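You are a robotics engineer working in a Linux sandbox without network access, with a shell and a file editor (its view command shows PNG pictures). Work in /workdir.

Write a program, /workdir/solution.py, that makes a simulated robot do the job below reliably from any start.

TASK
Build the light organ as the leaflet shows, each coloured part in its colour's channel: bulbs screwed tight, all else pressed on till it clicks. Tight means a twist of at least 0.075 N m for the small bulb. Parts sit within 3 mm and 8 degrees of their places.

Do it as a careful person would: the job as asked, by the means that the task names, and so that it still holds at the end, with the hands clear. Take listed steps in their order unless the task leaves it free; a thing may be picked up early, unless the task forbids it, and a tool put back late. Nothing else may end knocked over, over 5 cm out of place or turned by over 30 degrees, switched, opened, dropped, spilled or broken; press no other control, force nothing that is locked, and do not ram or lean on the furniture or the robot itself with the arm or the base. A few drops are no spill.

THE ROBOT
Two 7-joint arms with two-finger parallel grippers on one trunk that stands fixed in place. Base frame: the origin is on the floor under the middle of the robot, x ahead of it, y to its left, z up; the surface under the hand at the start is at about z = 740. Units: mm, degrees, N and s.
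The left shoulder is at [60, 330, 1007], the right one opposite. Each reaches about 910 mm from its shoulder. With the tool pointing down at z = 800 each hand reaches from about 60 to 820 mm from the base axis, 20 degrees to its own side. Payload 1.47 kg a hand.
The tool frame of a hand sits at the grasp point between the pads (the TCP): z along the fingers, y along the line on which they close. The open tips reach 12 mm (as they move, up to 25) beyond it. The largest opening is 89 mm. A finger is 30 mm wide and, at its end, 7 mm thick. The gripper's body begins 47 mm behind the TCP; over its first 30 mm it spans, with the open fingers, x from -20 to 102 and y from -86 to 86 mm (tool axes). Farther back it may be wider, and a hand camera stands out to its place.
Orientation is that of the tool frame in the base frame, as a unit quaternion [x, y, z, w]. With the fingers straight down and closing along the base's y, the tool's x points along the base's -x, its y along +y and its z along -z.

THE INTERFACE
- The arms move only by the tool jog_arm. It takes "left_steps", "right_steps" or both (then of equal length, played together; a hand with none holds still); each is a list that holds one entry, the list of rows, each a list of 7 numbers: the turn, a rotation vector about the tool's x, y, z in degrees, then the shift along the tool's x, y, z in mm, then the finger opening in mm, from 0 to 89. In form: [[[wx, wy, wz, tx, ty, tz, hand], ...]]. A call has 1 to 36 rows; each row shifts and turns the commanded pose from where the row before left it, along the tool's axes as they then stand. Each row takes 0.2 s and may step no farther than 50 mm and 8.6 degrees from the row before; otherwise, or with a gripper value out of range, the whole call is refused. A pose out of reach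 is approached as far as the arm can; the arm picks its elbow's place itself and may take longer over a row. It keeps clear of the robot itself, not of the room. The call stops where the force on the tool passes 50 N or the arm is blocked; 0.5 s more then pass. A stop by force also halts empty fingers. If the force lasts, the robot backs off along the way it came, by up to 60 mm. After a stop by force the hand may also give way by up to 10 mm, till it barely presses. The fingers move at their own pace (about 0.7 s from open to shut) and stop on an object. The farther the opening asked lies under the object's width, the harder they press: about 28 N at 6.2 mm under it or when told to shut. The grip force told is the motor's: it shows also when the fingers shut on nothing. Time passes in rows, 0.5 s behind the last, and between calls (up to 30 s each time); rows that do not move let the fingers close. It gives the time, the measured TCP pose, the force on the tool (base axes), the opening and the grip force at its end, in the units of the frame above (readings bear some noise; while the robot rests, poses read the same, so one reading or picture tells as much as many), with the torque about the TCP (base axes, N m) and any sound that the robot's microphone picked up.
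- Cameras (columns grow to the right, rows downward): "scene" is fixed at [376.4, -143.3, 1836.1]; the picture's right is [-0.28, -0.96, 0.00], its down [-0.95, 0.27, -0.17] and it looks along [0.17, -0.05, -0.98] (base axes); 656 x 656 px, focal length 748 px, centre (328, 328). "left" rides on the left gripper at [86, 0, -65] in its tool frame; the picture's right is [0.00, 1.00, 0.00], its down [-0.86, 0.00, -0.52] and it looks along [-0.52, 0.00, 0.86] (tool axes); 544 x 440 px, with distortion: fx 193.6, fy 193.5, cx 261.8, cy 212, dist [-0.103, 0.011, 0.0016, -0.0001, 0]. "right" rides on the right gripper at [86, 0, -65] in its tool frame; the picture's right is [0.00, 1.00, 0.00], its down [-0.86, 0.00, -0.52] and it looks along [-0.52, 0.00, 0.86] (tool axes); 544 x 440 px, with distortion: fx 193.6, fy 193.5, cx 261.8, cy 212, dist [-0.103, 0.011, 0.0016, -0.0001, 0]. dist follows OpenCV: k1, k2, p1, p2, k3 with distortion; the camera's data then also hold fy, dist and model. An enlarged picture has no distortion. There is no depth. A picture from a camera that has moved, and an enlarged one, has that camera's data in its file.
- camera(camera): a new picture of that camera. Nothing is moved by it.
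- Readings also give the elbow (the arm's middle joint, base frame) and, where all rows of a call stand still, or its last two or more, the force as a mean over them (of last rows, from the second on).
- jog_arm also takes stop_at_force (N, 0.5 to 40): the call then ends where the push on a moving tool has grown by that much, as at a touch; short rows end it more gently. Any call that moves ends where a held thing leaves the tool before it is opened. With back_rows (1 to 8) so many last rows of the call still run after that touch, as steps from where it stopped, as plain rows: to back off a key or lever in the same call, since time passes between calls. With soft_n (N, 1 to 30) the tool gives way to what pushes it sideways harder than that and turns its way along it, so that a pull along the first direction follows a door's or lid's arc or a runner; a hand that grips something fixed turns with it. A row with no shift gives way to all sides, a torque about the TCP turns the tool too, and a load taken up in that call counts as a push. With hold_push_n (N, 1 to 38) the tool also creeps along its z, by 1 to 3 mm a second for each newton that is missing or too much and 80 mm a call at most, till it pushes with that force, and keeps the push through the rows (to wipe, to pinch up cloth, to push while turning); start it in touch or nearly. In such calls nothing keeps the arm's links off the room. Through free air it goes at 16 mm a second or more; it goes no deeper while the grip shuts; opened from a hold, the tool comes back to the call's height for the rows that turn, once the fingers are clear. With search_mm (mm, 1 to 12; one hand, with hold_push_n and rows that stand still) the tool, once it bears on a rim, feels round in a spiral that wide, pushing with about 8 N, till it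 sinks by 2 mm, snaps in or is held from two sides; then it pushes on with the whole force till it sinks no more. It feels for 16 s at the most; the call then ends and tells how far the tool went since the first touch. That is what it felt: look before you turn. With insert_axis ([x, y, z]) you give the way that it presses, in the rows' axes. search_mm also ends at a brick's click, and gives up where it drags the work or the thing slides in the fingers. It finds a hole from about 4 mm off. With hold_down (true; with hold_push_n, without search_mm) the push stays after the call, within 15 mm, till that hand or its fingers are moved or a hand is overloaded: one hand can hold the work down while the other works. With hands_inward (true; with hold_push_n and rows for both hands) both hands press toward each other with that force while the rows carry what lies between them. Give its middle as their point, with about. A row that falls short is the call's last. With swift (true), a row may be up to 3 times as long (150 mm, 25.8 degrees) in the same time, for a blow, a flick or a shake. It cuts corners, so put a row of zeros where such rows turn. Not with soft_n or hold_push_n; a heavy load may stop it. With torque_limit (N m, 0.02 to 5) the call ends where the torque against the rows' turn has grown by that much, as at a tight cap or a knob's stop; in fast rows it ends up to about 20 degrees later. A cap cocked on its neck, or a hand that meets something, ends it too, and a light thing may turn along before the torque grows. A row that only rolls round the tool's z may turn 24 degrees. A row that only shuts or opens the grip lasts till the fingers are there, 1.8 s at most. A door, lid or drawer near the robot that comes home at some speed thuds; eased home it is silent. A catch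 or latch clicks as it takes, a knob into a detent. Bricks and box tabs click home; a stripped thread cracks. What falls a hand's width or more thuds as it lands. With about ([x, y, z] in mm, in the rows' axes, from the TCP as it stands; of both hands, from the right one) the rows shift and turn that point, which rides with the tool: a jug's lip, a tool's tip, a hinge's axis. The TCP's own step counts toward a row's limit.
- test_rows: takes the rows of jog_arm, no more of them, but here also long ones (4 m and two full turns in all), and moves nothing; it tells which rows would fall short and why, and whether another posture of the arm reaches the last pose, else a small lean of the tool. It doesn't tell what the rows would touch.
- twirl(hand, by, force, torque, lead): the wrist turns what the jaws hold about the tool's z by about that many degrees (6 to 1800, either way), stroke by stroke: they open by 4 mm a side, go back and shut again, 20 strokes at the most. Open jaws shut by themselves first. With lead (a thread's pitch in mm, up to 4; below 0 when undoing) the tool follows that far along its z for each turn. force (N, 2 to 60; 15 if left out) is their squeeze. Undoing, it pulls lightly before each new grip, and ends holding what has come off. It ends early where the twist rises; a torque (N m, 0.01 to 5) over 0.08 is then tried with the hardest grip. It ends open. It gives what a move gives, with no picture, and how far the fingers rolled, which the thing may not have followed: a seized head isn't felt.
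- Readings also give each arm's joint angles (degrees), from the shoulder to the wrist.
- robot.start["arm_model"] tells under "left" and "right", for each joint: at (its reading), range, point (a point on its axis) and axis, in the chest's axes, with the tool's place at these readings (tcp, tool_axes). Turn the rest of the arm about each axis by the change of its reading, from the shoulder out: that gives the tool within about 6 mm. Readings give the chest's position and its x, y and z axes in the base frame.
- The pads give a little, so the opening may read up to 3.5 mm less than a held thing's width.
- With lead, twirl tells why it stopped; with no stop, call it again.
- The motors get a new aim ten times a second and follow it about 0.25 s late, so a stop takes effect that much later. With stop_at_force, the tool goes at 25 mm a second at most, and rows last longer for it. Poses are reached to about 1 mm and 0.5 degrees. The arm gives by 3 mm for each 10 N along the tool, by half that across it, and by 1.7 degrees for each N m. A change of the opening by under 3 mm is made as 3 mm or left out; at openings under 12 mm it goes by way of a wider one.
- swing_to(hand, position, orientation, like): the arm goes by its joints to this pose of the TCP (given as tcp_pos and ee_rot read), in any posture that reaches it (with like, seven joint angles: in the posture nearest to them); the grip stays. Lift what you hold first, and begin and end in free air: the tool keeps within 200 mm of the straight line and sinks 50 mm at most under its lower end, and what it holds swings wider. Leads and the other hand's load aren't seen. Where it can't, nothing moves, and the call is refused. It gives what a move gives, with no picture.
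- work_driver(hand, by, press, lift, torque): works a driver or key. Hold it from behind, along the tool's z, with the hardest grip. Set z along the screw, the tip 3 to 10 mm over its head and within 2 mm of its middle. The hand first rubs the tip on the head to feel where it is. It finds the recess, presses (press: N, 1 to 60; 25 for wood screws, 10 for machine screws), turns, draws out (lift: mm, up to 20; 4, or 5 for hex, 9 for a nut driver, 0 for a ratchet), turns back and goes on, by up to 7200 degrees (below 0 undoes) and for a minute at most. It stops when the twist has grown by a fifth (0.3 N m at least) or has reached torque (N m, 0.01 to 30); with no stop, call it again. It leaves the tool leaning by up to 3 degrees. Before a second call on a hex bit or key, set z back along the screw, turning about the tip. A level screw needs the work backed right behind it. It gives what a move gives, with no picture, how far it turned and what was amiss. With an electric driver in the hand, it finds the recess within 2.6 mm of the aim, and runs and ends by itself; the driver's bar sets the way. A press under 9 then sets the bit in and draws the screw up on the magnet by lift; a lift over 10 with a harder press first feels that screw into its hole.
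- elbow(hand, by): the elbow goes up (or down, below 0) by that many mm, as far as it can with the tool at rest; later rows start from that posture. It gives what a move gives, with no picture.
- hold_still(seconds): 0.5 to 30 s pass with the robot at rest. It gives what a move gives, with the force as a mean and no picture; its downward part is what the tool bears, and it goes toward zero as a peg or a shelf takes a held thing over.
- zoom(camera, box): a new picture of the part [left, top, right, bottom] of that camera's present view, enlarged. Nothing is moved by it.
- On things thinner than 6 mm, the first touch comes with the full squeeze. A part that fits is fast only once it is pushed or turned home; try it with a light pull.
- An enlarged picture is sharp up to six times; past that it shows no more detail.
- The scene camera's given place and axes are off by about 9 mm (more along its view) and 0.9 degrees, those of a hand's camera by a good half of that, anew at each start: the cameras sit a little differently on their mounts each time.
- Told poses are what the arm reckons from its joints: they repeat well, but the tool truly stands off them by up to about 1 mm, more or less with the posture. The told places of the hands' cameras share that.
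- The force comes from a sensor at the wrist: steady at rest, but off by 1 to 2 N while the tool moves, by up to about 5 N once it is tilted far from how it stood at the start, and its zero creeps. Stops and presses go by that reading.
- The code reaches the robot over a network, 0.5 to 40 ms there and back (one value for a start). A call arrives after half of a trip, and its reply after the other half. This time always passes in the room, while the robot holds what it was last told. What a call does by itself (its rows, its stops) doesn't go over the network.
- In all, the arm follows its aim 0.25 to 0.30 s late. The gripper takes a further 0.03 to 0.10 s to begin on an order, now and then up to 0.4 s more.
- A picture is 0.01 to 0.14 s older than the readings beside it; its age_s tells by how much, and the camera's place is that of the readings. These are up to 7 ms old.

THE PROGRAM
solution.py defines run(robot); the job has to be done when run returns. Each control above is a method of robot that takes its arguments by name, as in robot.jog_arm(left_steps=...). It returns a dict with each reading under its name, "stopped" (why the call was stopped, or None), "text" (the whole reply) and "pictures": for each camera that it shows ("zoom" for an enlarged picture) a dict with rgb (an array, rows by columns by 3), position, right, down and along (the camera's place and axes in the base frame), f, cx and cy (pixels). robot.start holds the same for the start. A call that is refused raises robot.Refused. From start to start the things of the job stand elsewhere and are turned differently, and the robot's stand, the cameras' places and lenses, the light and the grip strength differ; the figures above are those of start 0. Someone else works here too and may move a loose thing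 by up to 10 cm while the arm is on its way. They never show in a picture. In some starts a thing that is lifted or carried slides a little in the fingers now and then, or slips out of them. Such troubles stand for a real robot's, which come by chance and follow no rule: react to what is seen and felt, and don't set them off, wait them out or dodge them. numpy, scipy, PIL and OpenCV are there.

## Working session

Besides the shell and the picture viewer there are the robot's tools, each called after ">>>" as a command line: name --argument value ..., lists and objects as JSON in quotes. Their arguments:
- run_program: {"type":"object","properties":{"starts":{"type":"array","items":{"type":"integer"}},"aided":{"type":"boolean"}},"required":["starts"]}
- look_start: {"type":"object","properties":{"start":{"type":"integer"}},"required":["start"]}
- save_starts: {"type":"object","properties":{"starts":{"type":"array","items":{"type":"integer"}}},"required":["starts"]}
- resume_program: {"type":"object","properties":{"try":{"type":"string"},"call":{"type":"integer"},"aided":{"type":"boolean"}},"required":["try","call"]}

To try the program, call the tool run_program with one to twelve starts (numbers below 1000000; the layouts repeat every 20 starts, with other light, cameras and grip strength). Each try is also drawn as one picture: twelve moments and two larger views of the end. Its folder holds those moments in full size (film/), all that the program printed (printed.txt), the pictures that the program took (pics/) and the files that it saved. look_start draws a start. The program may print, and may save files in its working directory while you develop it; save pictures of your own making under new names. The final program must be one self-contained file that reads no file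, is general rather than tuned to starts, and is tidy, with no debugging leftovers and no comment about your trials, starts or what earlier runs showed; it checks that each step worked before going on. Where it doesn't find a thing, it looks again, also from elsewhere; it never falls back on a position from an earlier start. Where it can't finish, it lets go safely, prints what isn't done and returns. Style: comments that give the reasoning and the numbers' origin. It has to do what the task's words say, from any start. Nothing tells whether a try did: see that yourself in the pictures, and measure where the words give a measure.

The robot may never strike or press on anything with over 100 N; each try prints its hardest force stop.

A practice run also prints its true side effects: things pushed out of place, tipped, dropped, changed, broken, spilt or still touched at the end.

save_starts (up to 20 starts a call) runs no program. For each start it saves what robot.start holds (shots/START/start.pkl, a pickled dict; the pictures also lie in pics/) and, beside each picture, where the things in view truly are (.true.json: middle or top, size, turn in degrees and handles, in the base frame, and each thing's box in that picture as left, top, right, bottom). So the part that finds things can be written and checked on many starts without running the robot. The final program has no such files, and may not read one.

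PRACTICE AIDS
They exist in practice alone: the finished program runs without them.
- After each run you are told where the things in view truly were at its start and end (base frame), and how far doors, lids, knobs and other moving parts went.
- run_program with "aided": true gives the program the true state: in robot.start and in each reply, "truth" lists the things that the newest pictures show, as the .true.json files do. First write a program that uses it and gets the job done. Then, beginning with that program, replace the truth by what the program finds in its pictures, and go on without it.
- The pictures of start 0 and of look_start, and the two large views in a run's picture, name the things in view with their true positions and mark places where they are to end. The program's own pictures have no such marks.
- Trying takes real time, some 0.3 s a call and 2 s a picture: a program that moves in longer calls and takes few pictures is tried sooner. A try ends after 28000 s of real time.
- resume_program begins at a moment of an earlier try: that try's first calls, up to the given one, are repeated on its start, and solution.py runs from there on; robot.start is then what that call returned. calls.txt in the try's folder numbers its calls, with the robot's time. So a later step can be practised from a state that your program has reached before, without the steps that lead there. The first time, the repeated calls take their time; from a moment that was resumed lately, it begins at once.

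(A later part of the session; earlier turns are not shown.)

```bash
cd /workdir && for s in 23 24 26 27; do echo "== $s"; grep -E "^The |While|Stopped|AGAIN|NOT HOME|Traceback|Error|MISSING|IN SEAT|  base " runs/032_start$s/log.txt | sed 's/np.float64//' | cut -c1-150; done
```

```text
== 23
The fuse 0: the fingers closed to 0.0 mm instead of 38 @85
  base None None seated 0 -170.5 [0.0 0.0 0.0] @149
The fuse 0: INJECTED seat 15 @160
  base ((0.52), 87) [-0.4 0.1 2.1] seated 0.43 48.98 [0.0 -0.1 -0.6] @225
The fuse 0: the fingers closed to 14.4 mm instead of 10 @230
  base ((0.51), 82) [0.1 0.7 2.3] seated 0.44 55.36 [-0.2 1.0 2.8] @296
The fuse 0: the fingers closed to 42.1 mm instead of 39 @300
  base ((0.47), 67) [-0.3 1.7 4.4] seated 0.4 33.94 [0.4 1.3 -0.2] @363
The fuse 0: it has slipped out of the fingers @371
  base ((0.44), 52) [-87.6 -14.4 -8.6] seated 0 -167 [0.0 0.0 0.0] @436
The fuse 1: it has slipped out of the fingers @445
  base ((0.45), 57) [-87.1 -15.6 -13.4] seated 0 -166.5 [0.0 0.0 0.0] @511
The fuse 1: the fingers closed to 0.0 mm instead of 35 @517
  base ((0.44), 56) [-78.9 -13.8 -10.2] seated 0 -167 [-0.0 0.0 0.0] @581
  base ((0.44), 57) [-150.5 -13.6 -10.9] seated 0 -175 [-0.0 0.0 0.0] @638
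The relay 0: INJECTED base 0 @711
  base None None seated 0 -134.5 [0.0 0.0 0.0] @776
The relay 1: INJECTED seat 35 @887
  base ((0.5), 66) [-0.5 -1.7 -2.1] seated 0.39 21.31 [-0.3 -2.2 -4.0] @952
The fader cap 0: it is out of reach @1152
  base None None seated 0 -122 [0.0 -0.0 0.0] @1217
The fader cap 0: the right arm fell short by 55 mm: None @1250
  base None None seated 0 -122 [0.0 0.0 0.0] @1320
The fader cap 1: INJECTED seat 35 @1400
  base ((0.61), 93) [-0.4 1.2 -2.0] seated 0.55 75.63 [-0.1 1.5 0.6] @1465
  IN SEAT @1465
The fader cap 2: INJECTED seat 5 @1509
  base ((0.43), 36) [0.2 0.3 -2.1] seated 0.36 11.81 [0.0 0.1 -0.8] @1574
The bulb 1: INJECTED seat 60 @1780
  base ((0.44), 52) [52.3 -23.0 -8.9] seated 0 -157 [0.0 0.0 0.0] @1842
The filter card 0: INJECTED seat 15 @2045
  base ((0.45), 77) [-2.1 0.1 -0.2] seated 0.44 73.49 [-1.4 0.2 0.2] @2110
  IN SEAT @2110
The filter card 1: INJECTED seat 5 @2176
  base ((0.55), 138) [-1.6 1.9 2.2] seated 0.55 139.19 [-1.6 1.9 2.2] @2239
  IN SEAT @2239
The filter card 2: INJECTED seat 15 @2306
  base ((0.44), 71) [0.8 0.6 2.7] seated 0.44 70.65 [-0.1 0.5 3.2] @2371
The dome 0: INJECTED seat 15 @2529
  base ((0.55), 264) [-0.7 0.2 -1.3] seated 0.55 252.91 [-0.7 0.2 -1.2] @2592
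  IN SEAT @2592
  NOT HOME @2619
The dome 2: INJECTED base 0 @2741
  base ((0.55), 271) [-113.0 -3.2 43.6] seated 0 -406 [0.0 0.0 0.0] @2805
MISSING [('fuse', 0)]
== 24
The fuse 0: the fingers closed to 0.0 mm instead of 38 @85
  base ((0.53), 83) [1.8 113.5 -28.1] seated 0 -185 [0.0 0.0 0.0] @148
The fuse 0: INJECTED seat 60 @159
  base ((0.58), 130) [-2.1 2.1 3.8] seated 0.46 70.03 [-1.6 1.8 0.4] @224
The fuse 0: the fingers closed to 0.0 mm instead of 10 @229
  base ((0.54), 112) [-2.4 1.6 2.7] seated 0.44 61.68 [-2.1 1.3 -0.6] @294
The fuse 0: the fingers closed to 14.0 mm instead of 10 @299
  base ((0.54), 115) [-2.1 1.5 2.5] seated 0.47 77.33 [-2.2 1.4 0.6] @365
The fuse 1: INJECTED seat 15 @482
  base ((0.47), 74) [-2.2 1.8 4.4] seated 0.44 56.75 [-1.8 1.7 2.8] @547
The fuse 1: it has slipped out of the fingers @551
  base ((0.46), 65) [-2.2 1.7 2.1] seated 0.39 32.42 [-1.7 1.6 1.2] @616
The relay 0: INJECTED seat 35 @811
  base ((0.47), 71) [-1.4 9.1 0.3] seated 0.13 -97.05 [-3.8 2.9 -1.9] @877
The relay 1: INJECTED base 0 @1049
  base None None seated 0 -151 [0.0 0.0 0.0] @1114
The relay 2: INJECTED seat 35 @1224
  base ((0.43), 44) [-0.6 2.8 -1.1] seated 0.39 26.16 [-0.6 2.6 -1.2] @1289
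The fader cap 0: INJECTED seat 60 @1431
  base ((0.63), 130) [-0.6 -0.0 -0.9] seated 0.62 126.17 [-0.9 -0.2 -1.5] @1496
  IN SEAT @1496
The fader cap 1: INJECTED seat 35 @1542
  base ((0.58), 108) [-2.8 1.7 0.4] seated 0.58 106.69 [-2.7 1.7 0.4] @1607
The fader cap 2: INJECTED seat 35 @1740
  base ((0.42), 41) [-1.0 0.2 -2.6] seated 0.38 23.46 [-0.8 0.2 -2.4] @1805
  IN SEAT @1805
The bulb 0: INJECTED seat 15 @1868
  base ((0.48), 87) [-76.1 30.1 -50.1] seated 0.04 -119.6 [-0.7 1.9 8.1] @1933
The bulb 1: INJECTED base 0 @2032
  base None None seated 0 -133.5 [0.0 0.0 0.0] @2096
  base None None seated 0 -137 [0.0 0.0 0.0] @2159
The bulb 2: it is not where it seemed to be @2162
  base None None seated 0 -136 [0.0 0.0 0.0] @2227
The bulb 2: the fingers closed to 0.0 mm instead of 26 @2290
  base None None seated 0 -137 [0.0 0.0 0.0] @2355
The bulb 2: it is not where it seemed to be @2357
  base None None seated 0 -136 [0.0 0.0 0.0] @2422
The bulb 2: the fingers closed to 0.0 mm instead of 26 @2481
  base None None seated 0 -136.5 [-0.0 0.0 0.0] @2545
The bulb 2: it is not where it seemed to be @2548
The filter card 0: INJECTED seat 35 @2648
  base ((0.44), 72) [-3.8 1.4 1.1] seated 0.42 59.17 [-3.1 1.4 1.5] @2713
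The filter card 1: the fingers have caught something that is fast @2843
  base None None seated 0 -206.5 [0.0 0.0 0.0] @2908
The filter card 1: INJECTED seat 35 @2955
  base ((0.57), 146) [-3.4 2.4 -0.5] seated 0.57 144.2 [-3.1 2.4 -0.5] @3021
The filter card 2: INJECTED seat 60 @3183
  base ((0.42), 53) [-0.5 -0.1 1.1] seated 0.4 41.22 [-0.8 -0.1 1.1] @3247
  IN SEAT @3247
The dome 1: INJECTED seat 60 @3382
  base ((0.7), 362) [-2.5 1.3 0.5] seated 0.7 355.56 [-2.5 1.3 0.4] @3446
The dome 2: INJECTED seat 60 @3593
  base ((0.5), 164) [-2.9 2.1 -1.7] seated 0.49 158.22 [-2.9 2.1 -1.7] @3657
MISSING [('bulb', 2)]
== 26
The fuse 1: the fingers closed to 0.0 mm instead of 38 @127
  base None None seated 0 -167 [0.0 0.0 0.0] @190
The fuse 1: INJECTED seat 60 @202
  base ((0.63), 141) [-0.8 0.2 4.1] seated 0.55 106.89 [-0.7 0.1 2.3] @267
The fuse 1: the fingers closed to 13.9 mm instead of 10 @271
  base ((0.61), 131) [-0.2 1.7 4.5] seated 0.51 89.49 [-0.0 1.5 2.2] @336
The fuse 2: INJECTED seat 15 @464
  base ((0.56), 107) [-1.1 0.5 2.6] seated 0.55 106.45 [-1.5 0.6 3.1] @530
The fuse 2: the fingers closed to 13.9 mm instead of 10 @537
  base ((0.55), 106) [-0.5 1.5 3.9] seated 0.49 80.96 [-0.1 1.3 2.1] @602
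The relay 0: INJECTED seat 15 @732
  base ((0.43), 39) [-1.9 -2.2 -0.3] seated 0.39 22.12 [0.6 -1.5 3.4] @797
The relay 2: INJECTED seat 5 @1034
  base ((0.45), 45) [0.5 0.9 2.8] seated 0.46 48.12 [-0.6 1.0 2.2] @1097
  IN SEAT @1097
The fader cap 0: INJECTED seat 5 @1153
  base ((0.53), 70) [0.2 -0.7 -4.1] seated 0.46 44.64 [-0.6 0.4 1.7] @1218
  IN SEAT @1218
The fader cap 1: INJECTED seat 60 @1263
  base ((0.69), 128) [-1.1 1.6 1.5] seated 0.7 131.65 [-1.1 1.6 1.5] @1328
  IN SEAT @1328
The fader cap 2: INJECTED seat 60 @1375
  base ((0.63), 117) [0.0 -0.3 -2.3] seated 0.64 118.4 [0.1 -0.3 -2.3] @1436
  IN SEAT @1436
The bulb 2: INJECTED seat 15 @1607
  base ((0.53), 106) [1.1 0.6 1.2] seated 0.51 96.22 [-0.9 -0.8 1.3] @1673
  IN SEAT @1673
The filter card 2: INJECTED seat 60 @1869
  base ((0.43), 70) [1.9 0.9 -1.3] seated 0.41 49.03 [-0.9 1.0 0.8] @1933
  IN SEAT @1933
The dome 2: INJECTED seat 5 @2150
  base ((0.38), 61) [-0.5 2.1 -5.4] seated 0.37 45.71 [-0.7 1.8 -3.7] @2214
MISSING []
== 27
The fuse 0: INJECTED seat 15 @87
  base ((0.58), 121) [3.6 -2.4 4.5] seated 0.51 94.46 [3.5 -2.5 3.4] @151
The fuse 1: INJECTED seat 5 @297
  base ((0.57), 121) [1.6 -1.5 5.6] seated 0.48 77.82 [1.2 -1.9 1.6] @363
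The fuse 2: INJECTED seat 5 @483
  base ((0.46), 69) [-0.9 0.4 4.5] seated 0.43 54.12 [0.2 0.2 2.1] @549
The fuse 2: the fingers closed to 0.0 mm instead of 10 @553
  base ((0.45), 67) [0.8 -1.2 4.2] seated 0.38 25.98 [0.6 -1.5 0.7] @618
The relay 0: INJECTED seat 15 @753
  base ((0.47), 69) [1.1 -1.0 2.5] seated 0.22 -55.66 [2.7 -0.7 0.3] @819
The relay 1: INJECTED seat 35 @983
  base ((0.5), 74) [20.3 11.6 0.5] seated 0 -153.03 [-0.5 0.0 3.1] @1046
The relay 1: the fingers closed to 0.0 mm instead of 14 @1051
  base ((0.52), 81) [18.0 13.9 -0.9] seated 0.01 -149.31 [0.7 -0.0 -3.8] @1116
The relay 1: the fingers closed to 17.1 mm instead of 14 @1121
  base ((0.52), 82) [21.5 13.0 0.4] seated 0 -152.03 [-0.7 -0.0 3.8] @1187
  AGAIN @1234
  AGAIN @1257
  AGAIN @1286
The relay 1: it does not go into its seat @1286
  base ((0.51), 79) [20.6 12.6 -2.1] seated 0.01 -149.94 [-0.3 -1.8 4.7] @1353
  AGAIN @1383
  AGAIN @1411
  AGAIN @1437
The relay 1: it does not go into its seat @1437
  base ((0.47), 58) [-52.5 14.5 0.2] seated 0 -153.5 [0.0 -0.0 0.0] @1507
The relay 2: INJECTED seat 5 @1531
  base ((0.5), 85) [-0.2 0.8 -1.1] seated 0.27 -28.06 [-0.1 0.5 3.8] @1597
The fader cap 1: INJECTED seat 15 @1804
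  base ((0.56), 110) [-31.3 -45.1 -32.2] seated 0 -144.5 [0.0 0.0 0.0] @1869
The bulb 0: INJECTED seat 60 @2048
  base ((0.62), 161) [40.3 69.9 -43.8] seated 0 -156.5 [0.0 0.0 0.0] @2112
The bulb 2: INJECTED seat 35 @2285
  base ((0.58), 98) [1.6 0.3 2.1] seated 0.57 93.2 [1.5 0.1 2.0] @2349
  IN SEAT @2349
The filter card 0: the fingers closed to 0.0 mm instead of 44 @2372
  base None None seated 0 -234.5 [0.0 0.0 0.0] @2437
The filter card 0: INJECTED seat 15 @2479
  base ((0.65), 233) [-1.8 2.4 -1.3] seated 0.62 204.46 [-3.6 2.5 -4.0] @2545
The filter card 1: INJECTED seat 15 @2713
  base ((0.51), 112) [-1.8 0.2 2.3] seated 0.5 104.46 [-1.3 0.2 2.7] @2779
  IN SEAT @2779
The filter card 2: it has slipped out of the fingers @2814
  base None None seated 0 -215 [0.0 0.0 0.0] @2879
The filter card 2: INJECTED base 0 @2968
  base ((0.41), 44) [-36.5 122.3 -55.8] seated 0 -214 [0.0 0.0 0.0] @3032
The dome 0: INJECTED base 0 @3119
  base None None seated 0 -340 [0.0 0.0 0.0] @3183
The dome 1: INJECTED seat 60 @3302
  base ((0.7), 370) [1.6 -2.3 1.5] seated 0.71 357.62 [1.6 -2.3 1.5] @3364
The dome 2: INJECTED seat 15 @3518
  base ((0.47), 136) [0.6 -1.8 -0.5] seated 0.47 135.27 [0.6 -1.8 -0.6] @3583
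MISSING [('relay', 1)]
```

```bash
cd /workdir && cat src/60_bench.py src/70_grips.py src/80_workplace.py | grep -v '#D$'
```

```text
# --------------------------------------------------------------------------
# What lies where on the bench
# --------------------------------------------------------------------------

BENCH = Grid((180, -880), (1040, 480), 1.0)  # all that either arm can reach
RACK_HEIGHT = 26.0  # the tallest of the wooden racks; also taken for small things
TALL = 70.0  # the neighbour's valves and posts, by their shift between two views


def disc(diameter):
    return cv2.getStructuringElement(cv2.MORPH_ELLIPSE, (diameter, diameter))


def opened(mask, diameter):
    return cv2.morphologyEx(mask.astype(np.uint8), cv2.MORPH_OPEN, disc(diameter)).astype(bool)


def closed(mask, diameter):
    return cv2.morphologyEx(mask.astype(np.uint8), cv2.MORPH_CLOSE, disc(diameter)).astype(bool)


def tidied(mask):
    """Fills what has only its rim out of the glare. Then closing bridges a cap's
    stripe, and opening drops specks and the tape's edges."""
    mask = mask.astype(np.uint8)
    contours = cv2.findContours(mask, cv2.RETR_EXTERNAL, cv2.CHAIN_APPROX_SIMPLE)[0]
    cv2.drawContours(mask, [contour for contour in contours if cv2.contourArea(contour) < 1400], -1, 1, -1)
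    return opened(closed(opened(mask, 3), 4), 5)


def blobs(mask):
    """The area and the middle cell of each connected patch."""
    _, _, stats, middles = cv2.connectedComponentsWithStats(mask.astype(np.uint8))
    return zip(stats[1:, cv2.CC_STAT_AREA], middles[1:])


def large_white(rgb):
    """The cells that show the leaflet or an arm: white patches far larger than a bulb."""
    mask = np.zeros(rgb.shape[:2], np.uint8)
    white = opened(tone(rgb, "grey") > 0.5, 7).astype(np.uint8)
    for contour in cv2.findContours(white, cv2.RETR_EXTERNAL, cv2.CHAIN_APPROX_SIMPLE)[0]:
        if cv2.contourArea(contour) > 4000:
            cv2.drawContours(mask, [contour], -1, 1, -1)
    return mask.astype(bool)


def brass(rgb, cell):
    """Whether a yellow patch is brass, which is 1.3 times as red as the bench is light; a cap is twice."""
    patch, around = (cv2.getRectSubPix(rgb, (size, size), tuple(cell)) for size in (15, 61))
    return np.percentile(patch[..., 0], 75) < 1.55 * np.median(around.mean(-1))


def sightings(view, solids):
    """The patches in a view that have the tone and the size of a part, each with
    its middle pixel. solids are convex things known to stand there."""
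    z = TABLE + 10
    corners = view.on_plane(view.size * np.array([[0, 0], [0, 1], [1, 0], [1, 1]]), z)[:, :2]
    grid = Grid(np.maximum(corners.min(0), BENCH.low), np.minimum(corners.max(0), BENCH.high), 1.0)
    rgb = grid.mosaic([view], z)
    for points in solids:
        rgb[grid.cover(view.on_plane(view.project(points), z))] = BENCH_RGB
    rgb[large_white(rgb)] = BENCH_RGB
    return [(kind, colour, view, view.project(np.r_[grid.place(cell), z]))
            for kind, colour in KIT for area, cell in blobs(tidied(kind.mask(rgb, colour)))
            if kind.area[0] < area < kind.area[1] and not (kind is CAP and colour == "yellow" and brass(rgb, cell))]


def confirmed(views, part):
    """The part fitted to all views that show it, and judged by the best two: glare
    may spoil one view of a real part, but a look-alike fits from one side only."""
    views = [view for view in views if view.shows(view.project(part.centre))]
    if not views:
        return part.at(part.pose)
    part, fits = fit_part(views, part, (3, 2, 1.5)), []
    for view in views:
        fit = fit_part([view], part, (1.5,), NUDGED)
        fits.append((fit.support, fit.score * view.shows(view.project(part.points)).mean() ** 0.5))
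    part.support, part.score = np.sort(fits, axis=0)[-2:].mean(0) * (1 if len(fits) > 1 else 0.75)
    return part


def find_parts(views, solids, lost=None):
    """The parts on the bench that the views show. Of the lost kind and colour,
    poor fits count too. A small model may fit a piece of a large part, so the
    large ones are tried first, and of two in one place the longer outline wins."""
    fits, seen = [], [sighting for view in views for sighting in sightings(view, solids)]
    for kind, colour, view, pixel in sorted(seen, key=lambda s: (-s[0].radius, np.linalg.norm(s[3] - s[2].size / 2))):
        there = [fit for fit in fits if inside(pixel[None], view.project(fit.points), 0)[0]]
        if all(fit.likeness < 0.8 or fit.standing for fit in there) and sum(fit.kind is kind for fit in there) < 3:
            guesses = fits_by_rest([view], kind, colour, lambda z: view.on_plane(pixel, z))
            fits.append(max((confirmed(views, guess) for guess in guesses), key=lambda fit: fit.support))
    parts = []
    for part in sorted(fits, key=lambda part: -part.support):
        wanted = (part.kind, part.colour) == lost
        rivals = [other for other in parts if not wanted or other.kind is part.kind or other.likeness > 0.75]
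        if part.likeness > (0.15 if wanted else 0.45) and not any(overlap(part, other) for other in rivals):
            parts.append(part)
    return parts


def find_lodged(views, grid, kind, colour):
    """A part that lies on or against something, or None. Laid flat on the plane
    at the part's height, views from different sides show it in the same place.
    From there it is fitted in every way that it may be tilted."""
    masks, best = [kind.mask(view.smooth, colour).astype(np.float32) for view in views], (0, None)
    for z in TABLE + np.arange(4, 130, 3):
        votes = np.mean([grid.warp(view, mask, z) for view, mask in zip(views, masks)], 0)
        _, patches, stats, middles = cv2.connectedComponentsWithStats(tidied(votes > 0.6).astype(np.uint8))
        weights = np.bincount(patches.ravel(), votes.ravel() ** 4)
        for area, weight, cell in zip(stats[1:, cv2.CC_STAT_AREA], weights[1:], middles[1:]):
            if kind.area[0] / 2 < area < kind.area[1] and weight > best[0]:
                best = (weight, np.r_[grid.place(cell), z])
    if best[1] is None:
        return None
    rough, spins = [], (0, 45, 90) if kind in (FUSE, RELAY, CAP, CARD) else (0,)
    for yaw, tilt, spin in product(range(0, 360, 30), range(0, 181 if kind.symmetry == 360 else 91, 30), spins):
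        turn = rot(yaw * EZ) @ rot(tilt * EX) @ rot(spin * EZ)
        guess = Part(kind, colour, pose(best[1] - turn @ kind.pieces[0][0].mean(0), turn))
        rough.append(fit_part(views, guess, (kind.radius / 3, kind.radius / 5), FREE))
    rough.sort(key=lambda part: part.score)
    part = max((fit_part(views, part, (4, 3, 2, 1.5), FREE) for part in rough[-12:]), key=lambda part: part.support)
    part.lodged = True
    return part


def changed(view, board, before, board_before):
    """The pixels in which a view of the base differs from an earlier one from the same side."""
    corners = box_corners((*BOARD_SIZE, 0))[::2]
    warp = cv2.getPerspectiveTransform(before.project(apply(board_before, corners)).astype(np.float32),
                                       view.project(apply(board, corners)).astype(np.float32))
    old = cv2.warpPerspective(before.smooth, warp, view.rgb.shape[1::-1], borderMode=cv2.BORDER_REPLICATE)
    # Shadows darken by up to a third, and edges shift by a few pixels.
    same = (view.smooth < cv2.dilate(old, disc(5)) + 25) & (view.smooth > cv2.erode(old, disc(5)) / 1.5 - 10)
    return closed(opened(~same.all(-1), 3), 15)


def overlap(a, b):
    """Whether the middle of one of the parts lies within the other's footprint."""
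    return any(inside(p.centre[None, :2], q.points[:, :2], 0)[0] for p, q in ((a, b), (b, a)))


def fixtures(views, solids):
    """Heights over the bench of all that the views show besides the solids: the
    racks, the leaflets and the neighbour's things. What stands upright covers
    its footprint from every side. What is wider than a washer and not of wood
    may be tall."""
    shown, covered, wooden = np.zeros((3, *BENCH.shape), np.float32)
    for view in views:
        rgb, clear = view.smooth, np.ones(view.smooth.shape[:2], np.float32)
        warmth = (rgb[..., 0] - rgb[..., 2]) / (rgb.mean(-1) + 10)  # bench -0.42, tape 0.2, wood 0.5
        tape = (abs(warmth - 0.2) < 0.06) & (rgb.mean(-1) > 110)
        thing = (warmth > -0.2) & ~tape | (tone(rgb, "green") + tone(rgb, "blue") > 0.5)
        for points in solids:
            clear[view.cover(points, 3)] = 0
        shown += BENCH.warp(view, clear, TABLE + 2)
        covered += BENCH.warp(view, clear * thing, TABLE + 2)
        wooden += BENCH.warp(view, clear * (warmth > 0.3), TABLE + 15)
    standing = opened(covered > 0.6 * shown + 0.01, 5)
    white = large_white(np.where(standing[..., None], BENCH.mosaic(views, TABLE), BENCH_RGB.astype(np.float32)))
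    slopes = leaflets(closed(white, 15))
    tall = opened(standing & (wooden < 0.6 * shown) & (slopes == 0), 17)
    return np.max([closed(standing, 9) * RACK_HEIGHT, tall * TALL, slopes], 0).astype(np.float32)


def leaflets(white):
    """Heights of the leaflets at the far side. Each rises at 60 degrees from the
    edge of its white patch that faces the robot, as only that edge is on the bench."""
    heights = np.zeros(BENCH.shape, np.float32)
    places = BENCH.place(np.dstack(np.indices(BENCH.shape)[::-1]))
    patches = (white & (places[..., 0] > 700)).astype(np.uint8)
    for contour in cv2.findContours(patches, cv2.RETR_EXTERNAL, cv2.CHAIN_APPROX_SIMPLE)[0]:
        corners = BENCH.place(cv2.approxPolyDP(cv2.convexHull(contour), 4, True)[:, 0])
        for a, b in zip(corners, np.roll(corners, -1, 0)):
            length = np.linalg.norm(b - a)
            if length > 20 and a[1] - b[1] < -0.85 * length:
                along = unit(b - a)
                span, back = (places - a) @ along, (places - a) @ [along[1], -along[0]]
                np.maximum(heights, np.minimum(1.8 * back, 320), out=heights, where=abs(span - length / 2) < length / 2 + 6)
    return heights


# --------------------------------------------------------------------------
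# Grips
# --------------------------------------------------------------------------

def gripper_boxes(gap):
    """The gripper as boxes in the tool frame: from its description and from pictures of it."""
    tip, half = tip_reach(gap), gap / 2
    boxes = [((-20, -52, -77), (37, 52, -47)), ((20, -20, -85), (102, 20, -47)), ((-60, -52, -250), (40, 52, -77))]
    for inner, outer, top, end in ((half, half + 7, tip - 12, tip), (half, half + 13, tip - 55, tip - 12),
                                   (half, 55 + 0.35 * gap, -77, tip - 55)):
        boxes += [((-FINGER_HALF, inner, top), (FINGER_HALF, outer, end)),
                  ((-FINGER_HALF, -outer, top), (FINGER_HALF, -inner, end))]
    return np.array(boxes, float)


@lru_cache(maxsize=200)
def gripper_points(gap):
    """Points on the gripper's surface, closest together at the fingertips."""
    points = []
    for low, high in gripper_boxes(gap):
        spacing = 3.5 if high[2] > -30 else 10.0
        axes = [np.linspace(a, b, int((b - a) / spacing) + 2) for a, b in zip(low, high)]
        cloud = np.stack(np.meshgrid(*axes), -1).reshape(-1, 3)
        points.append(cloud[((cloud == low) | (cloud == high)).any(1)])
    return np.vstack(points)


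def behind_fingers(tool, gap, also_in_front=True):
    """A test for places that the fingers hide in a view, or are the background of."""
    boxes, into = gripper_boxes(gap)[3:] + np.array([[-1.0], [1.0]]), inv(tool)

    def hidden(view, places):
        eye, ends = apply(into, view.frame[:3, 3]), apply(into, places)
        rays = ends - eye + 1e-9
        bounds = (boxes[:, :, None] - eye) / rays
        enter, leave = bounds.min(1).max(-1), bounds.max(1).min(-1)
        return ((enter < leave) & (leave > 0) & ((enter < 1) | also_in_front)).any(0)

    return hidden


def clash(tool, gap, heights):
    """How many of the gripper's points would be in the bench, or less than 2 mm over a thing."""
    points = apply(tool, gripper_points(round(gap)))
    tops = BENCH.lookup(heights, points)
    return int((points[:, 2] < TABLE + np.where(tops > 0, tops + 2, 0)).sum())


def extent(points, direction):
    along = points @ direction
    return along.min(), along.max()


class Grip:
    """A tool pose at a part, the width between the pads there, and the opening to come in with."""

    def __init__(self, tool, width, play=5.0):
        self.tool, self.width, self.opening = tool, width, min(WIDE, width + 2 * play)
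        self.skew = 0.0  # by how much the closing fingers will turn the part
        self.exact = True  # whether the part has to be held just so

    def holds(self, gap):
        """Whether the fingers have closed on the part; the pads give by up to 3.5 mm."""
        return (self.width - 3.5 if self.exact else 4) < gap < self.width + 3

    def resembles(self, other):
        off = inv(self.tool) @ other.tool
        return np.linalg.norm(off[:3, 3]) < 6 and abs(off[1, 1]) > 0.95 and off[2, 2] > 0.95


def grip_from_above(point, yaw, pitch, width, tips, play=5.0):
    """A grip whose pads have the point in their middle, with their lowest
    corners so many mm over the bench."""
    turn, lean = tool_turn(yaw, pitch), np.radians(max(abs(pitch), 0.1))
    side = -1.0 if pitch >= 0 else 1.0  # of the corner that is lowest
    height = max(point[2] - TABLE - tips, 1.0)
    near = -height * np.tan(lean)  # the pad's ends at the point's height, from that corner
    far = min(height / np.tan(lean), near + 2 * FINGER_HALF / np.cos(lean))
    corner = np.r_[point[:2], TABLE + tips] + side * level(yaw) * (near + far) / 2
    return Grip(pose(corner - turn @ [side * FINGER_HALF, 0, tip_reach(width)], turn), width, play)


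def any_grips(part):
    """All ways of taking a part from above, the plainest first, each with its
    awkwardness. To keep clear of things or within reach, the hand may lean,
    open less wide, take the part by one end, or come in askew and let the
    fingers square it up. One that is lodged may be taken by its upper half."""
    middle = apply(part.pose, part.kind.pieces[0][0].mean(0))[2]
    deep = max(part.points[:, 2].min() + 1.5, part.centre[2] - 12, TABLE + 1.5)
    depths = [(deep, part.points, 0.0)] + [(z, part.points[part.points[:, 2] > z - 2], cost) for z, cost
                                           in ((middle - 2.5, 1.0), (middle + 0.5, 2.0)) if part.lodged and z > deep + 1]
    ways = []
    for k, (tips, points, shallow) in product(np.flatnonzero(abs(part.pose[2, :3]) < 0.7), depths):
        axis = unit(part.pose[:3, k] * [1, 1, 0])
        low, high = extent(points - part.centre, axis)
        centre = (low + high) / 2 if shallow else 0
        width = np.ptp(points @ np.cross(EZ, axis))
        # A card's contact edge is thinner than the gap under the fingertips.
        thin_edge = part.kind is CARD and k != 2 and not part.standing
        ends = [high] if part.kind is CARD and k == 2 else [low, high]
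        places = [(centre, skew, abs(skew) / 8) for skew in (0, -35, -20, 20, 35)] \
            + [(end + np.sign(end - centre) * beyond, 0, cost) for end in ends for beyond, cost in ((-6, 1.0), (7, 2.5))]
        for (shift, skew, cost), back, pitch, play in product(
                places, (0, 180), (0, 10, -10, 20, -20, 30, -30, 40, 50), (5.0, 2.5)):
            if low <= shift <= high or pitch == 0:
                ways.append((cost + shallow + abs(pitch) / 20 + width / 40 + (5 - play) / 2 + 6 * thin_edge,
                             points, tips - TABLE, shift * axis, heading(axis) + skew + back, skew, pitch, play))
    for cost, points, tips, shift, yaw, skew, pitch, play in sorted(ways, key=lambda way: way[0]):
        across = level(yaw + 90)
        low, high = extent(points - part.centre, across)
        if high - low + 2 * play <= WIDE:
            grip = grip_from_above(part.centre + shift + across * (low + high) / 2, yaw, pitch, high - low, tips, play)
            grip.skew, grip.exact = skew, False
            yield cost, grip


# How far down from a part's top the right hand's tips reach. A fuse is held by
# its ends, just over its axis, since fingers at its sides would land on the clips.
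DEPTHS = {FUSE: 4.6, RELAY: 9.5, CAP: 8.5, BULB: 27.0, CARD: 12.0, DOME: 30.0}

# The left hand's grip on a lying part: where the middle of the fingers is along
# the part's axis, and how high their tips are over the bench. Fingers that
# cross need 2 mm between them; a card or a dome is wide enough for both pairs.
LOW_GRIPS = {RELAY: (-16.5, 1.5), CAP: (-16.0, 1.5), BULB: (-24.5, 4.0), CARD: (6.0, 1.5), DOME: (-8.0, 13.0)}


def tips_over(part, grip):
    """Whether the hand leans far enough to lay the part flat by leaning the other way."""
    return grip.tool[2, 0] > 0.6 and (part.kind is not CARD or abs(grip.tool[:3, 1] @ part.pose[:3, 1]) < 0.3)


def top_grips(part):
    """The right hand's grips on a part that stands as it is to be fitted."""
    sides = [(1, 0)] if part.kind is FUSE else [(0, 1), (1, 0)]
    tips = part.points[:, 2].max() - TABLE - DEPTHS[part.kind]
    return [grip_from_above(part.centre, heading(sign * part.pose[:3, along]), 0, part.kind.size[across], tips)
            for along, across in sides for sign in (1, -1)]


def low_grips(part):
    """The left hand's grip on a lying part. It leaves the top end free, and has
    the camera on the side of the foot, out of the right hand's way."""
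    top, (middle, tips) = part.pose[:3, 2], LOW_GRIPS[part.kind]
    width = 13.0 if part.kind is BULB else np.ptp(part.points @ unit(np.cross(EZ, top)))
    return [grip_from_above(part.centre + middle * top, heading(-top), 0, width, tips)]


# --------------------------------------------------------------------------
# Finding things
# --------------------------------------------------------------------------

# Where each arm is out of the other one's way, wherever that works.
PARKED = {"left": pose([230, 620, 960], tool_turn(60)), "right": pose([120, -660, 960], tool_turn(-80))}

# Views of the base from all round: the hand's roll and pitch, and the camera's distance.
STATIONS = {"right": ((-150, 12, 300), (-75, 0, 260), (0, 25, 340), (75, 0, 260), (150, 12, 300)),
            "left": ((-150, 31, 330), (-60, 31, 300), (0, 31, 400), (60, 31, 300), (150, 31, 330))}

# Views of the whole bench from 380 mm, overlapping so that each place is in about
# four. The rows are the camera's x and the hand's pitch; the last one looks ahead.
SWEEP_ROWS = ((310, 14), (470, 14), (620, 14), (700, 31))
SWEEP_COLUMNS = {"right": (-700, -500, -300), "left": (-100, 100, 300)}
SWEEP_SHIFTS = ((0, 0), (-40, -70), (-20, 70))  # glare and what is hidden change with the viewpoint


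class Workplace:
    """The robot's arms and cameras, and what is known of the things on the bench."""

    def __init__(self, robot):
        self.left, self.right = self.arms = Arm(robot, "left"), Arm(robot, "right")
        self.cameras = {arm: Camera(robot, arm) for arm in self.arms}
        self.board = None  # the pose of the base
        self.fixed = None  # heights of what is no part of the kit
        self.foreign = None  # the cells of the small things among that
        self.loose = []  # the parts on the bench
        self.fitted = []  # the parts at home, in the base's frame
        self.sweeps = 0  # how often the bench has been looked over
        self.doubts = []  # places where taking a part has failed

    def park(self):
        """Takes both arms aside from where they are in free air."""
        for arm in self.arms:
            goal = PARKED[arm.name]
            if arm.miss(goal) > 10 and not arm.swing(goal):
                arm.move(at_height(arm.told, max(arm.told[2, 3], goal[2, 3])), goal)

    def sweep(self):
        """Views of the whole bench, from other places each time. The scene camera
        may stand so low that things hide each other, so the hands take them."""
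        self.park()
        views, (dx, dy) = [], SWEEP_SHIFTS[self.sweeps % len(SWEEP_SHIFTS)]
        self.sweeps += 1
        for arm in self.arms:
            for k, y in enumerate(SWEEP_COLUMNS[arm.name]):
                for x, pitch in SWEEP_ROWS[::(-1) ** k]:
                    turn = tool_turn(0, pitch)
                    if arm.swing(pose([x + dx, y + dy, TABLE + 380] - turn @ CAMERA_AT, turn)):
                        views.append(self.cameras[arm].look_ahead())
            self.park()
        return views

    def board_view(self, arm, roll, pitch, distance):
        """A pose from which the arm's camera sees the base, leaning out as far as it must."""
        centre = self.board[:3, 3]
        azimuth = heading(centre - arm.shoulder)
        for lean in range(0, 60, 10):
            t = viewing_pose(centre, rot(-lean * level(azimuth + 90)) @ tool_turn(azimuth + roll, pitch), distance)
            if arm.posture(t) is not None:
                return t
        return None

    def calibrate(self):
        """Finds the base, takes out the errors of the cameras' places, and maps the bench."""
        overviews = self.sweep()
        self.board = spot_board(overviews, (250, -650), (800, 150))
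        views, boards = [], []
        for arm in self.arms[::-1]:
            for station in STATIONS[arm.name]:
                t = self.board_view(arm, *station)
                if t is None or not arm.swing(t):
                    continue
                view = self.cameras[arm].look(self.board[:3, 3], 130)
                if not views:
                    self.board = spot_board([view], self.board[:2, 3] - 50, self.board[:2, 3] + 50)
                board, share = fit_board(view, self.board, (14, 6, 2.5, 1.2), rise=10)
                if share > 0.4:
                    views.append(view)
                    boards.append(board)
            self.park()
        if any(sum(view.camera.arm is arm for view in views) < 2 for arm in self.arms):
            raise Setback("the base cannot be made out")
        self.board = calibrate(views, boards)
        if any(np.linalg.norm(fit_board(view, self.board)[0][:3, 3] - self.board[:3, 3]) > 3 for view in views):
            raise Setback("the views of the base do not agree")
        self.take_stock(overviews)

    def take_stock(self, views):
        """Finds the kit's parts and maps all else. Of each kind the kit has a known
        number; what looks less like one than those is the neighbour's."""
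        for more in (1, 2, 0):
            found = sorted(find_parts(views, self.solids()), key=lambda part: -part.likeness)
            # Nothing has fallen yet, so a bulb that seems to stand is a washer or a valve.
            found = [part for part in found if not part.standing and (part.kind is not BULB or part.pose[2, 2] < 0.7)]
            self.loose = [part for kind, colour in KIT for part in
                          [part for part in found if (part.kind, part.colour) == (kind, colour)][:1 if colour else 3]]
            sure = [part for part in self.loose if part.likeness > 0.65]
            if len(sure) == 3 * len(SEATS) or not more:
                break
            views = views + self.sweep()
        self.fixed = fixtures(views, self.solids() + [part.points for part in sure])
        _, patches, stats, _ = cv2.connectedComponentsWithStats((self.fixed > 0).astype(np.uint8))
        small = stats[patches, cv2.CC_STAT_AREA] < 2000
        self.fixed[small] = RACK_HEIGHT
        for part in self.loose:  # a doubtful one stays on the map, but within reach
            self.fixed[BENCH.cover(part.points, 8) & (self.fixed == TALL)] = RACK_HEIGHT
        self.foreign = cv2.dilate(small.astype(np.uint8), disc(11)) > 0

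    def fitted_solids(self, board=None):
        return [apply(self.board if board is None else board, part.points) for part in self.fitted]

    def solids(self):
        """The base with all that is on it, as convex point sets."""
        plinth = box_corners((*BOARD_SIZE, BOARD_TOP), (0, 0, -BOARD_TOP / 2))
        return [apply(self.board, points) for points in [plinth] + FITTINGS] + self.fitted_solids()

    def heights(self, without=None):
        """How high things stand over each cell of the bench."""
        heights = self.fixed.copy()
        for points in self.solids() + [part.points for part in self.loose if part is not without]:
            np.maximum(heights, points[:, 2].max() - TABLE, out=heights, where=BENCH.cover(points, 1))
        return heights

    def survey(self, lost=None):
        """Looks over the whole bench anew. The base may have been moved as well."""
        views, centre = self.sweep(), self.board[:3, 3]
        for guess in (self.board, spot_board(views, centre[:2] - 130, centre[:2] + 130)):
            fits = [fit_board(view, guess, solids=self.fitted_solids(guess))
                    for view in views if view.shows(view.project(guess[:3, 3]), 30)]
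            board, share = max(fits, key=lambda fit: fit[1], default=(None, 0))
            if share > 0.6:
                self.board = at_height(board, centre[2])
                break
        self.loose = find_parts(views, self.solids(), lost)

    def failures(self, part):
        return sum(np.linalg.norm(part.centre - place) < 12 for place in self.doubts)

    def trust(self, part):
        """A part's likeness, less for each failure to take one from its place. A poor
        fit by the leaflet or the neighbour's things is mostly a piece of those."""
        poor, near = part.likeness < 0.75, BENCH.cover(part.points, 12)
        suspect = BENCH.lookup(self.foreign, part.centre) or (
            poor and (self.foreign[near] | (self.fixed[near] > RACK_HEIGHT)).any())
        return min(part.likeness, 1) - (0.25 if poor else 0.07) * self.failures(part) - 0.3 * suspect

    def barred(self, part):
        """Whether a find touches something tall: valves pass for bulbs, and the leaflet pictures every part."""
        return (self.fixed[BENCH.cover(part.points, 4)] > RACK_HEIGHT).any()

    def seen(self, kind, colour):
        return [part for part in self.loose if (part.kind, part.colour) == (kind, colour) and not self.barred(part)]

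    def candidate(self, kind, colour):
        """The loose part that is most surely of the kind wanted. One that lies on
        the base comes first, as it is in the way."""
        def rank(part):
            return self.trust(part) + 0.6 * part.lodged

        if max(map(rank, self.seen(kind, colour)), default=0) < 0.45:
            self.survey((kind, colour))
        if not self.seen(kind, colour):
            raise Setback("it is nowhere to be seen")
        return max(self.seen(kind, colour), key=rank)

    def look_at_board(self, place):
        """Takes the base's pose anew with the right hand's camera, as it slides
        easily; place is where it matters most. Tells whether the picture was clear."""
        arm = self.right
        view = self.cameras[arm].look(0.4 * place + 0.6 * self.board[:3, 3], 120)
        solids = self.fitted_solids() + [apply(view.tool, box_corners(high - low, (high + low) / 2))
                                         for low, high in gripper_boxes(arm.gap)[3:]]
        if arm.load is not None:
            solids.append(apply(view.tool, arm.load.points))
        board, share = fit_board(view, self.board, solids=solids)
        if share < 0.6:
            board, share = max((board, share), fit_board(view, self.board, (14, 6, 2.5, 1.2), solids), key=lambda fit: fit[1])
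        if share > 0.45:
            self.board = at_height(board, self.board[2, 3])
        return share > 0.45

    def find_board(self):
        """Looks for the base up to 130 mm from where it was, with the right hand well over it."""
        centre = self.board[:3, 3]
        view = self.cameras[self.right].look(centre, 200)
        old, self.board = self.board, at_height(spot_board([view], centre[:2] - 130, centre[:2] + 130), centre[2])
        if not self.look_at_board(self.board[:3, 3]):
            self.board = old
            raise Setback("the base is not where it was")

    def look_at_load(self, holder, viewer):
        """Where the held part is in the fingers, as it can slide and turn between the pads."""
        load = holder.load
        view = self.cameras[viewer].look(apply(holder.pose, load.centre), load.kind.radius + 15)
        tool = view.tool if viewer is holder else holder.pose
        # A hand's own camera looks between its fingers and cannot tell how far off the part is.
        spread = (0.6, 0.2, 0.6, 0.5, 1, 0.5) if viewer is holder else (3, 0.4, 3, 0.4, 5, 0.4)
        # Little of a part stands out of the left hand, but colours show against its fingers.
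        hidden = behind_fingers(tool, holder.gap, holder is self.right or load.kind is BULB)

        def fit_from(x, z, tilt):
            guess = load.at(tool @ pose(load.centre + [x, 0, z], rot(tilt * EY) @ load.pose[:3, :3]))
            fit = fit_part([view], guess, (4, 3, 2, 1.5), spread, tool[:3, :3], hidden)
            return fit.score - 0.005 * np.hypot(x, z) - 0.002 * abs(tilt), fit

        fits = [fit_from(0, 0, 0)]
        if fits[0][0] < 0.8 and viewer is holder:
            fits += [fit_from(s, s, 0) for s in (-7, -3.5, 3.5, 7)]
        elif fits[0][0] < 0.8:
            fits += [fit_from(x, z, tilt) for x in (-6, 0, 6) for z in (-6, 0, 6, 12) for tilt in (-15, 0, 15)]
        fit = max(fits, key=lambda fit: fit[0])[1]
        fit = fit.at(inv(tool) @ fit.pose, fit.score)
        return fit
```

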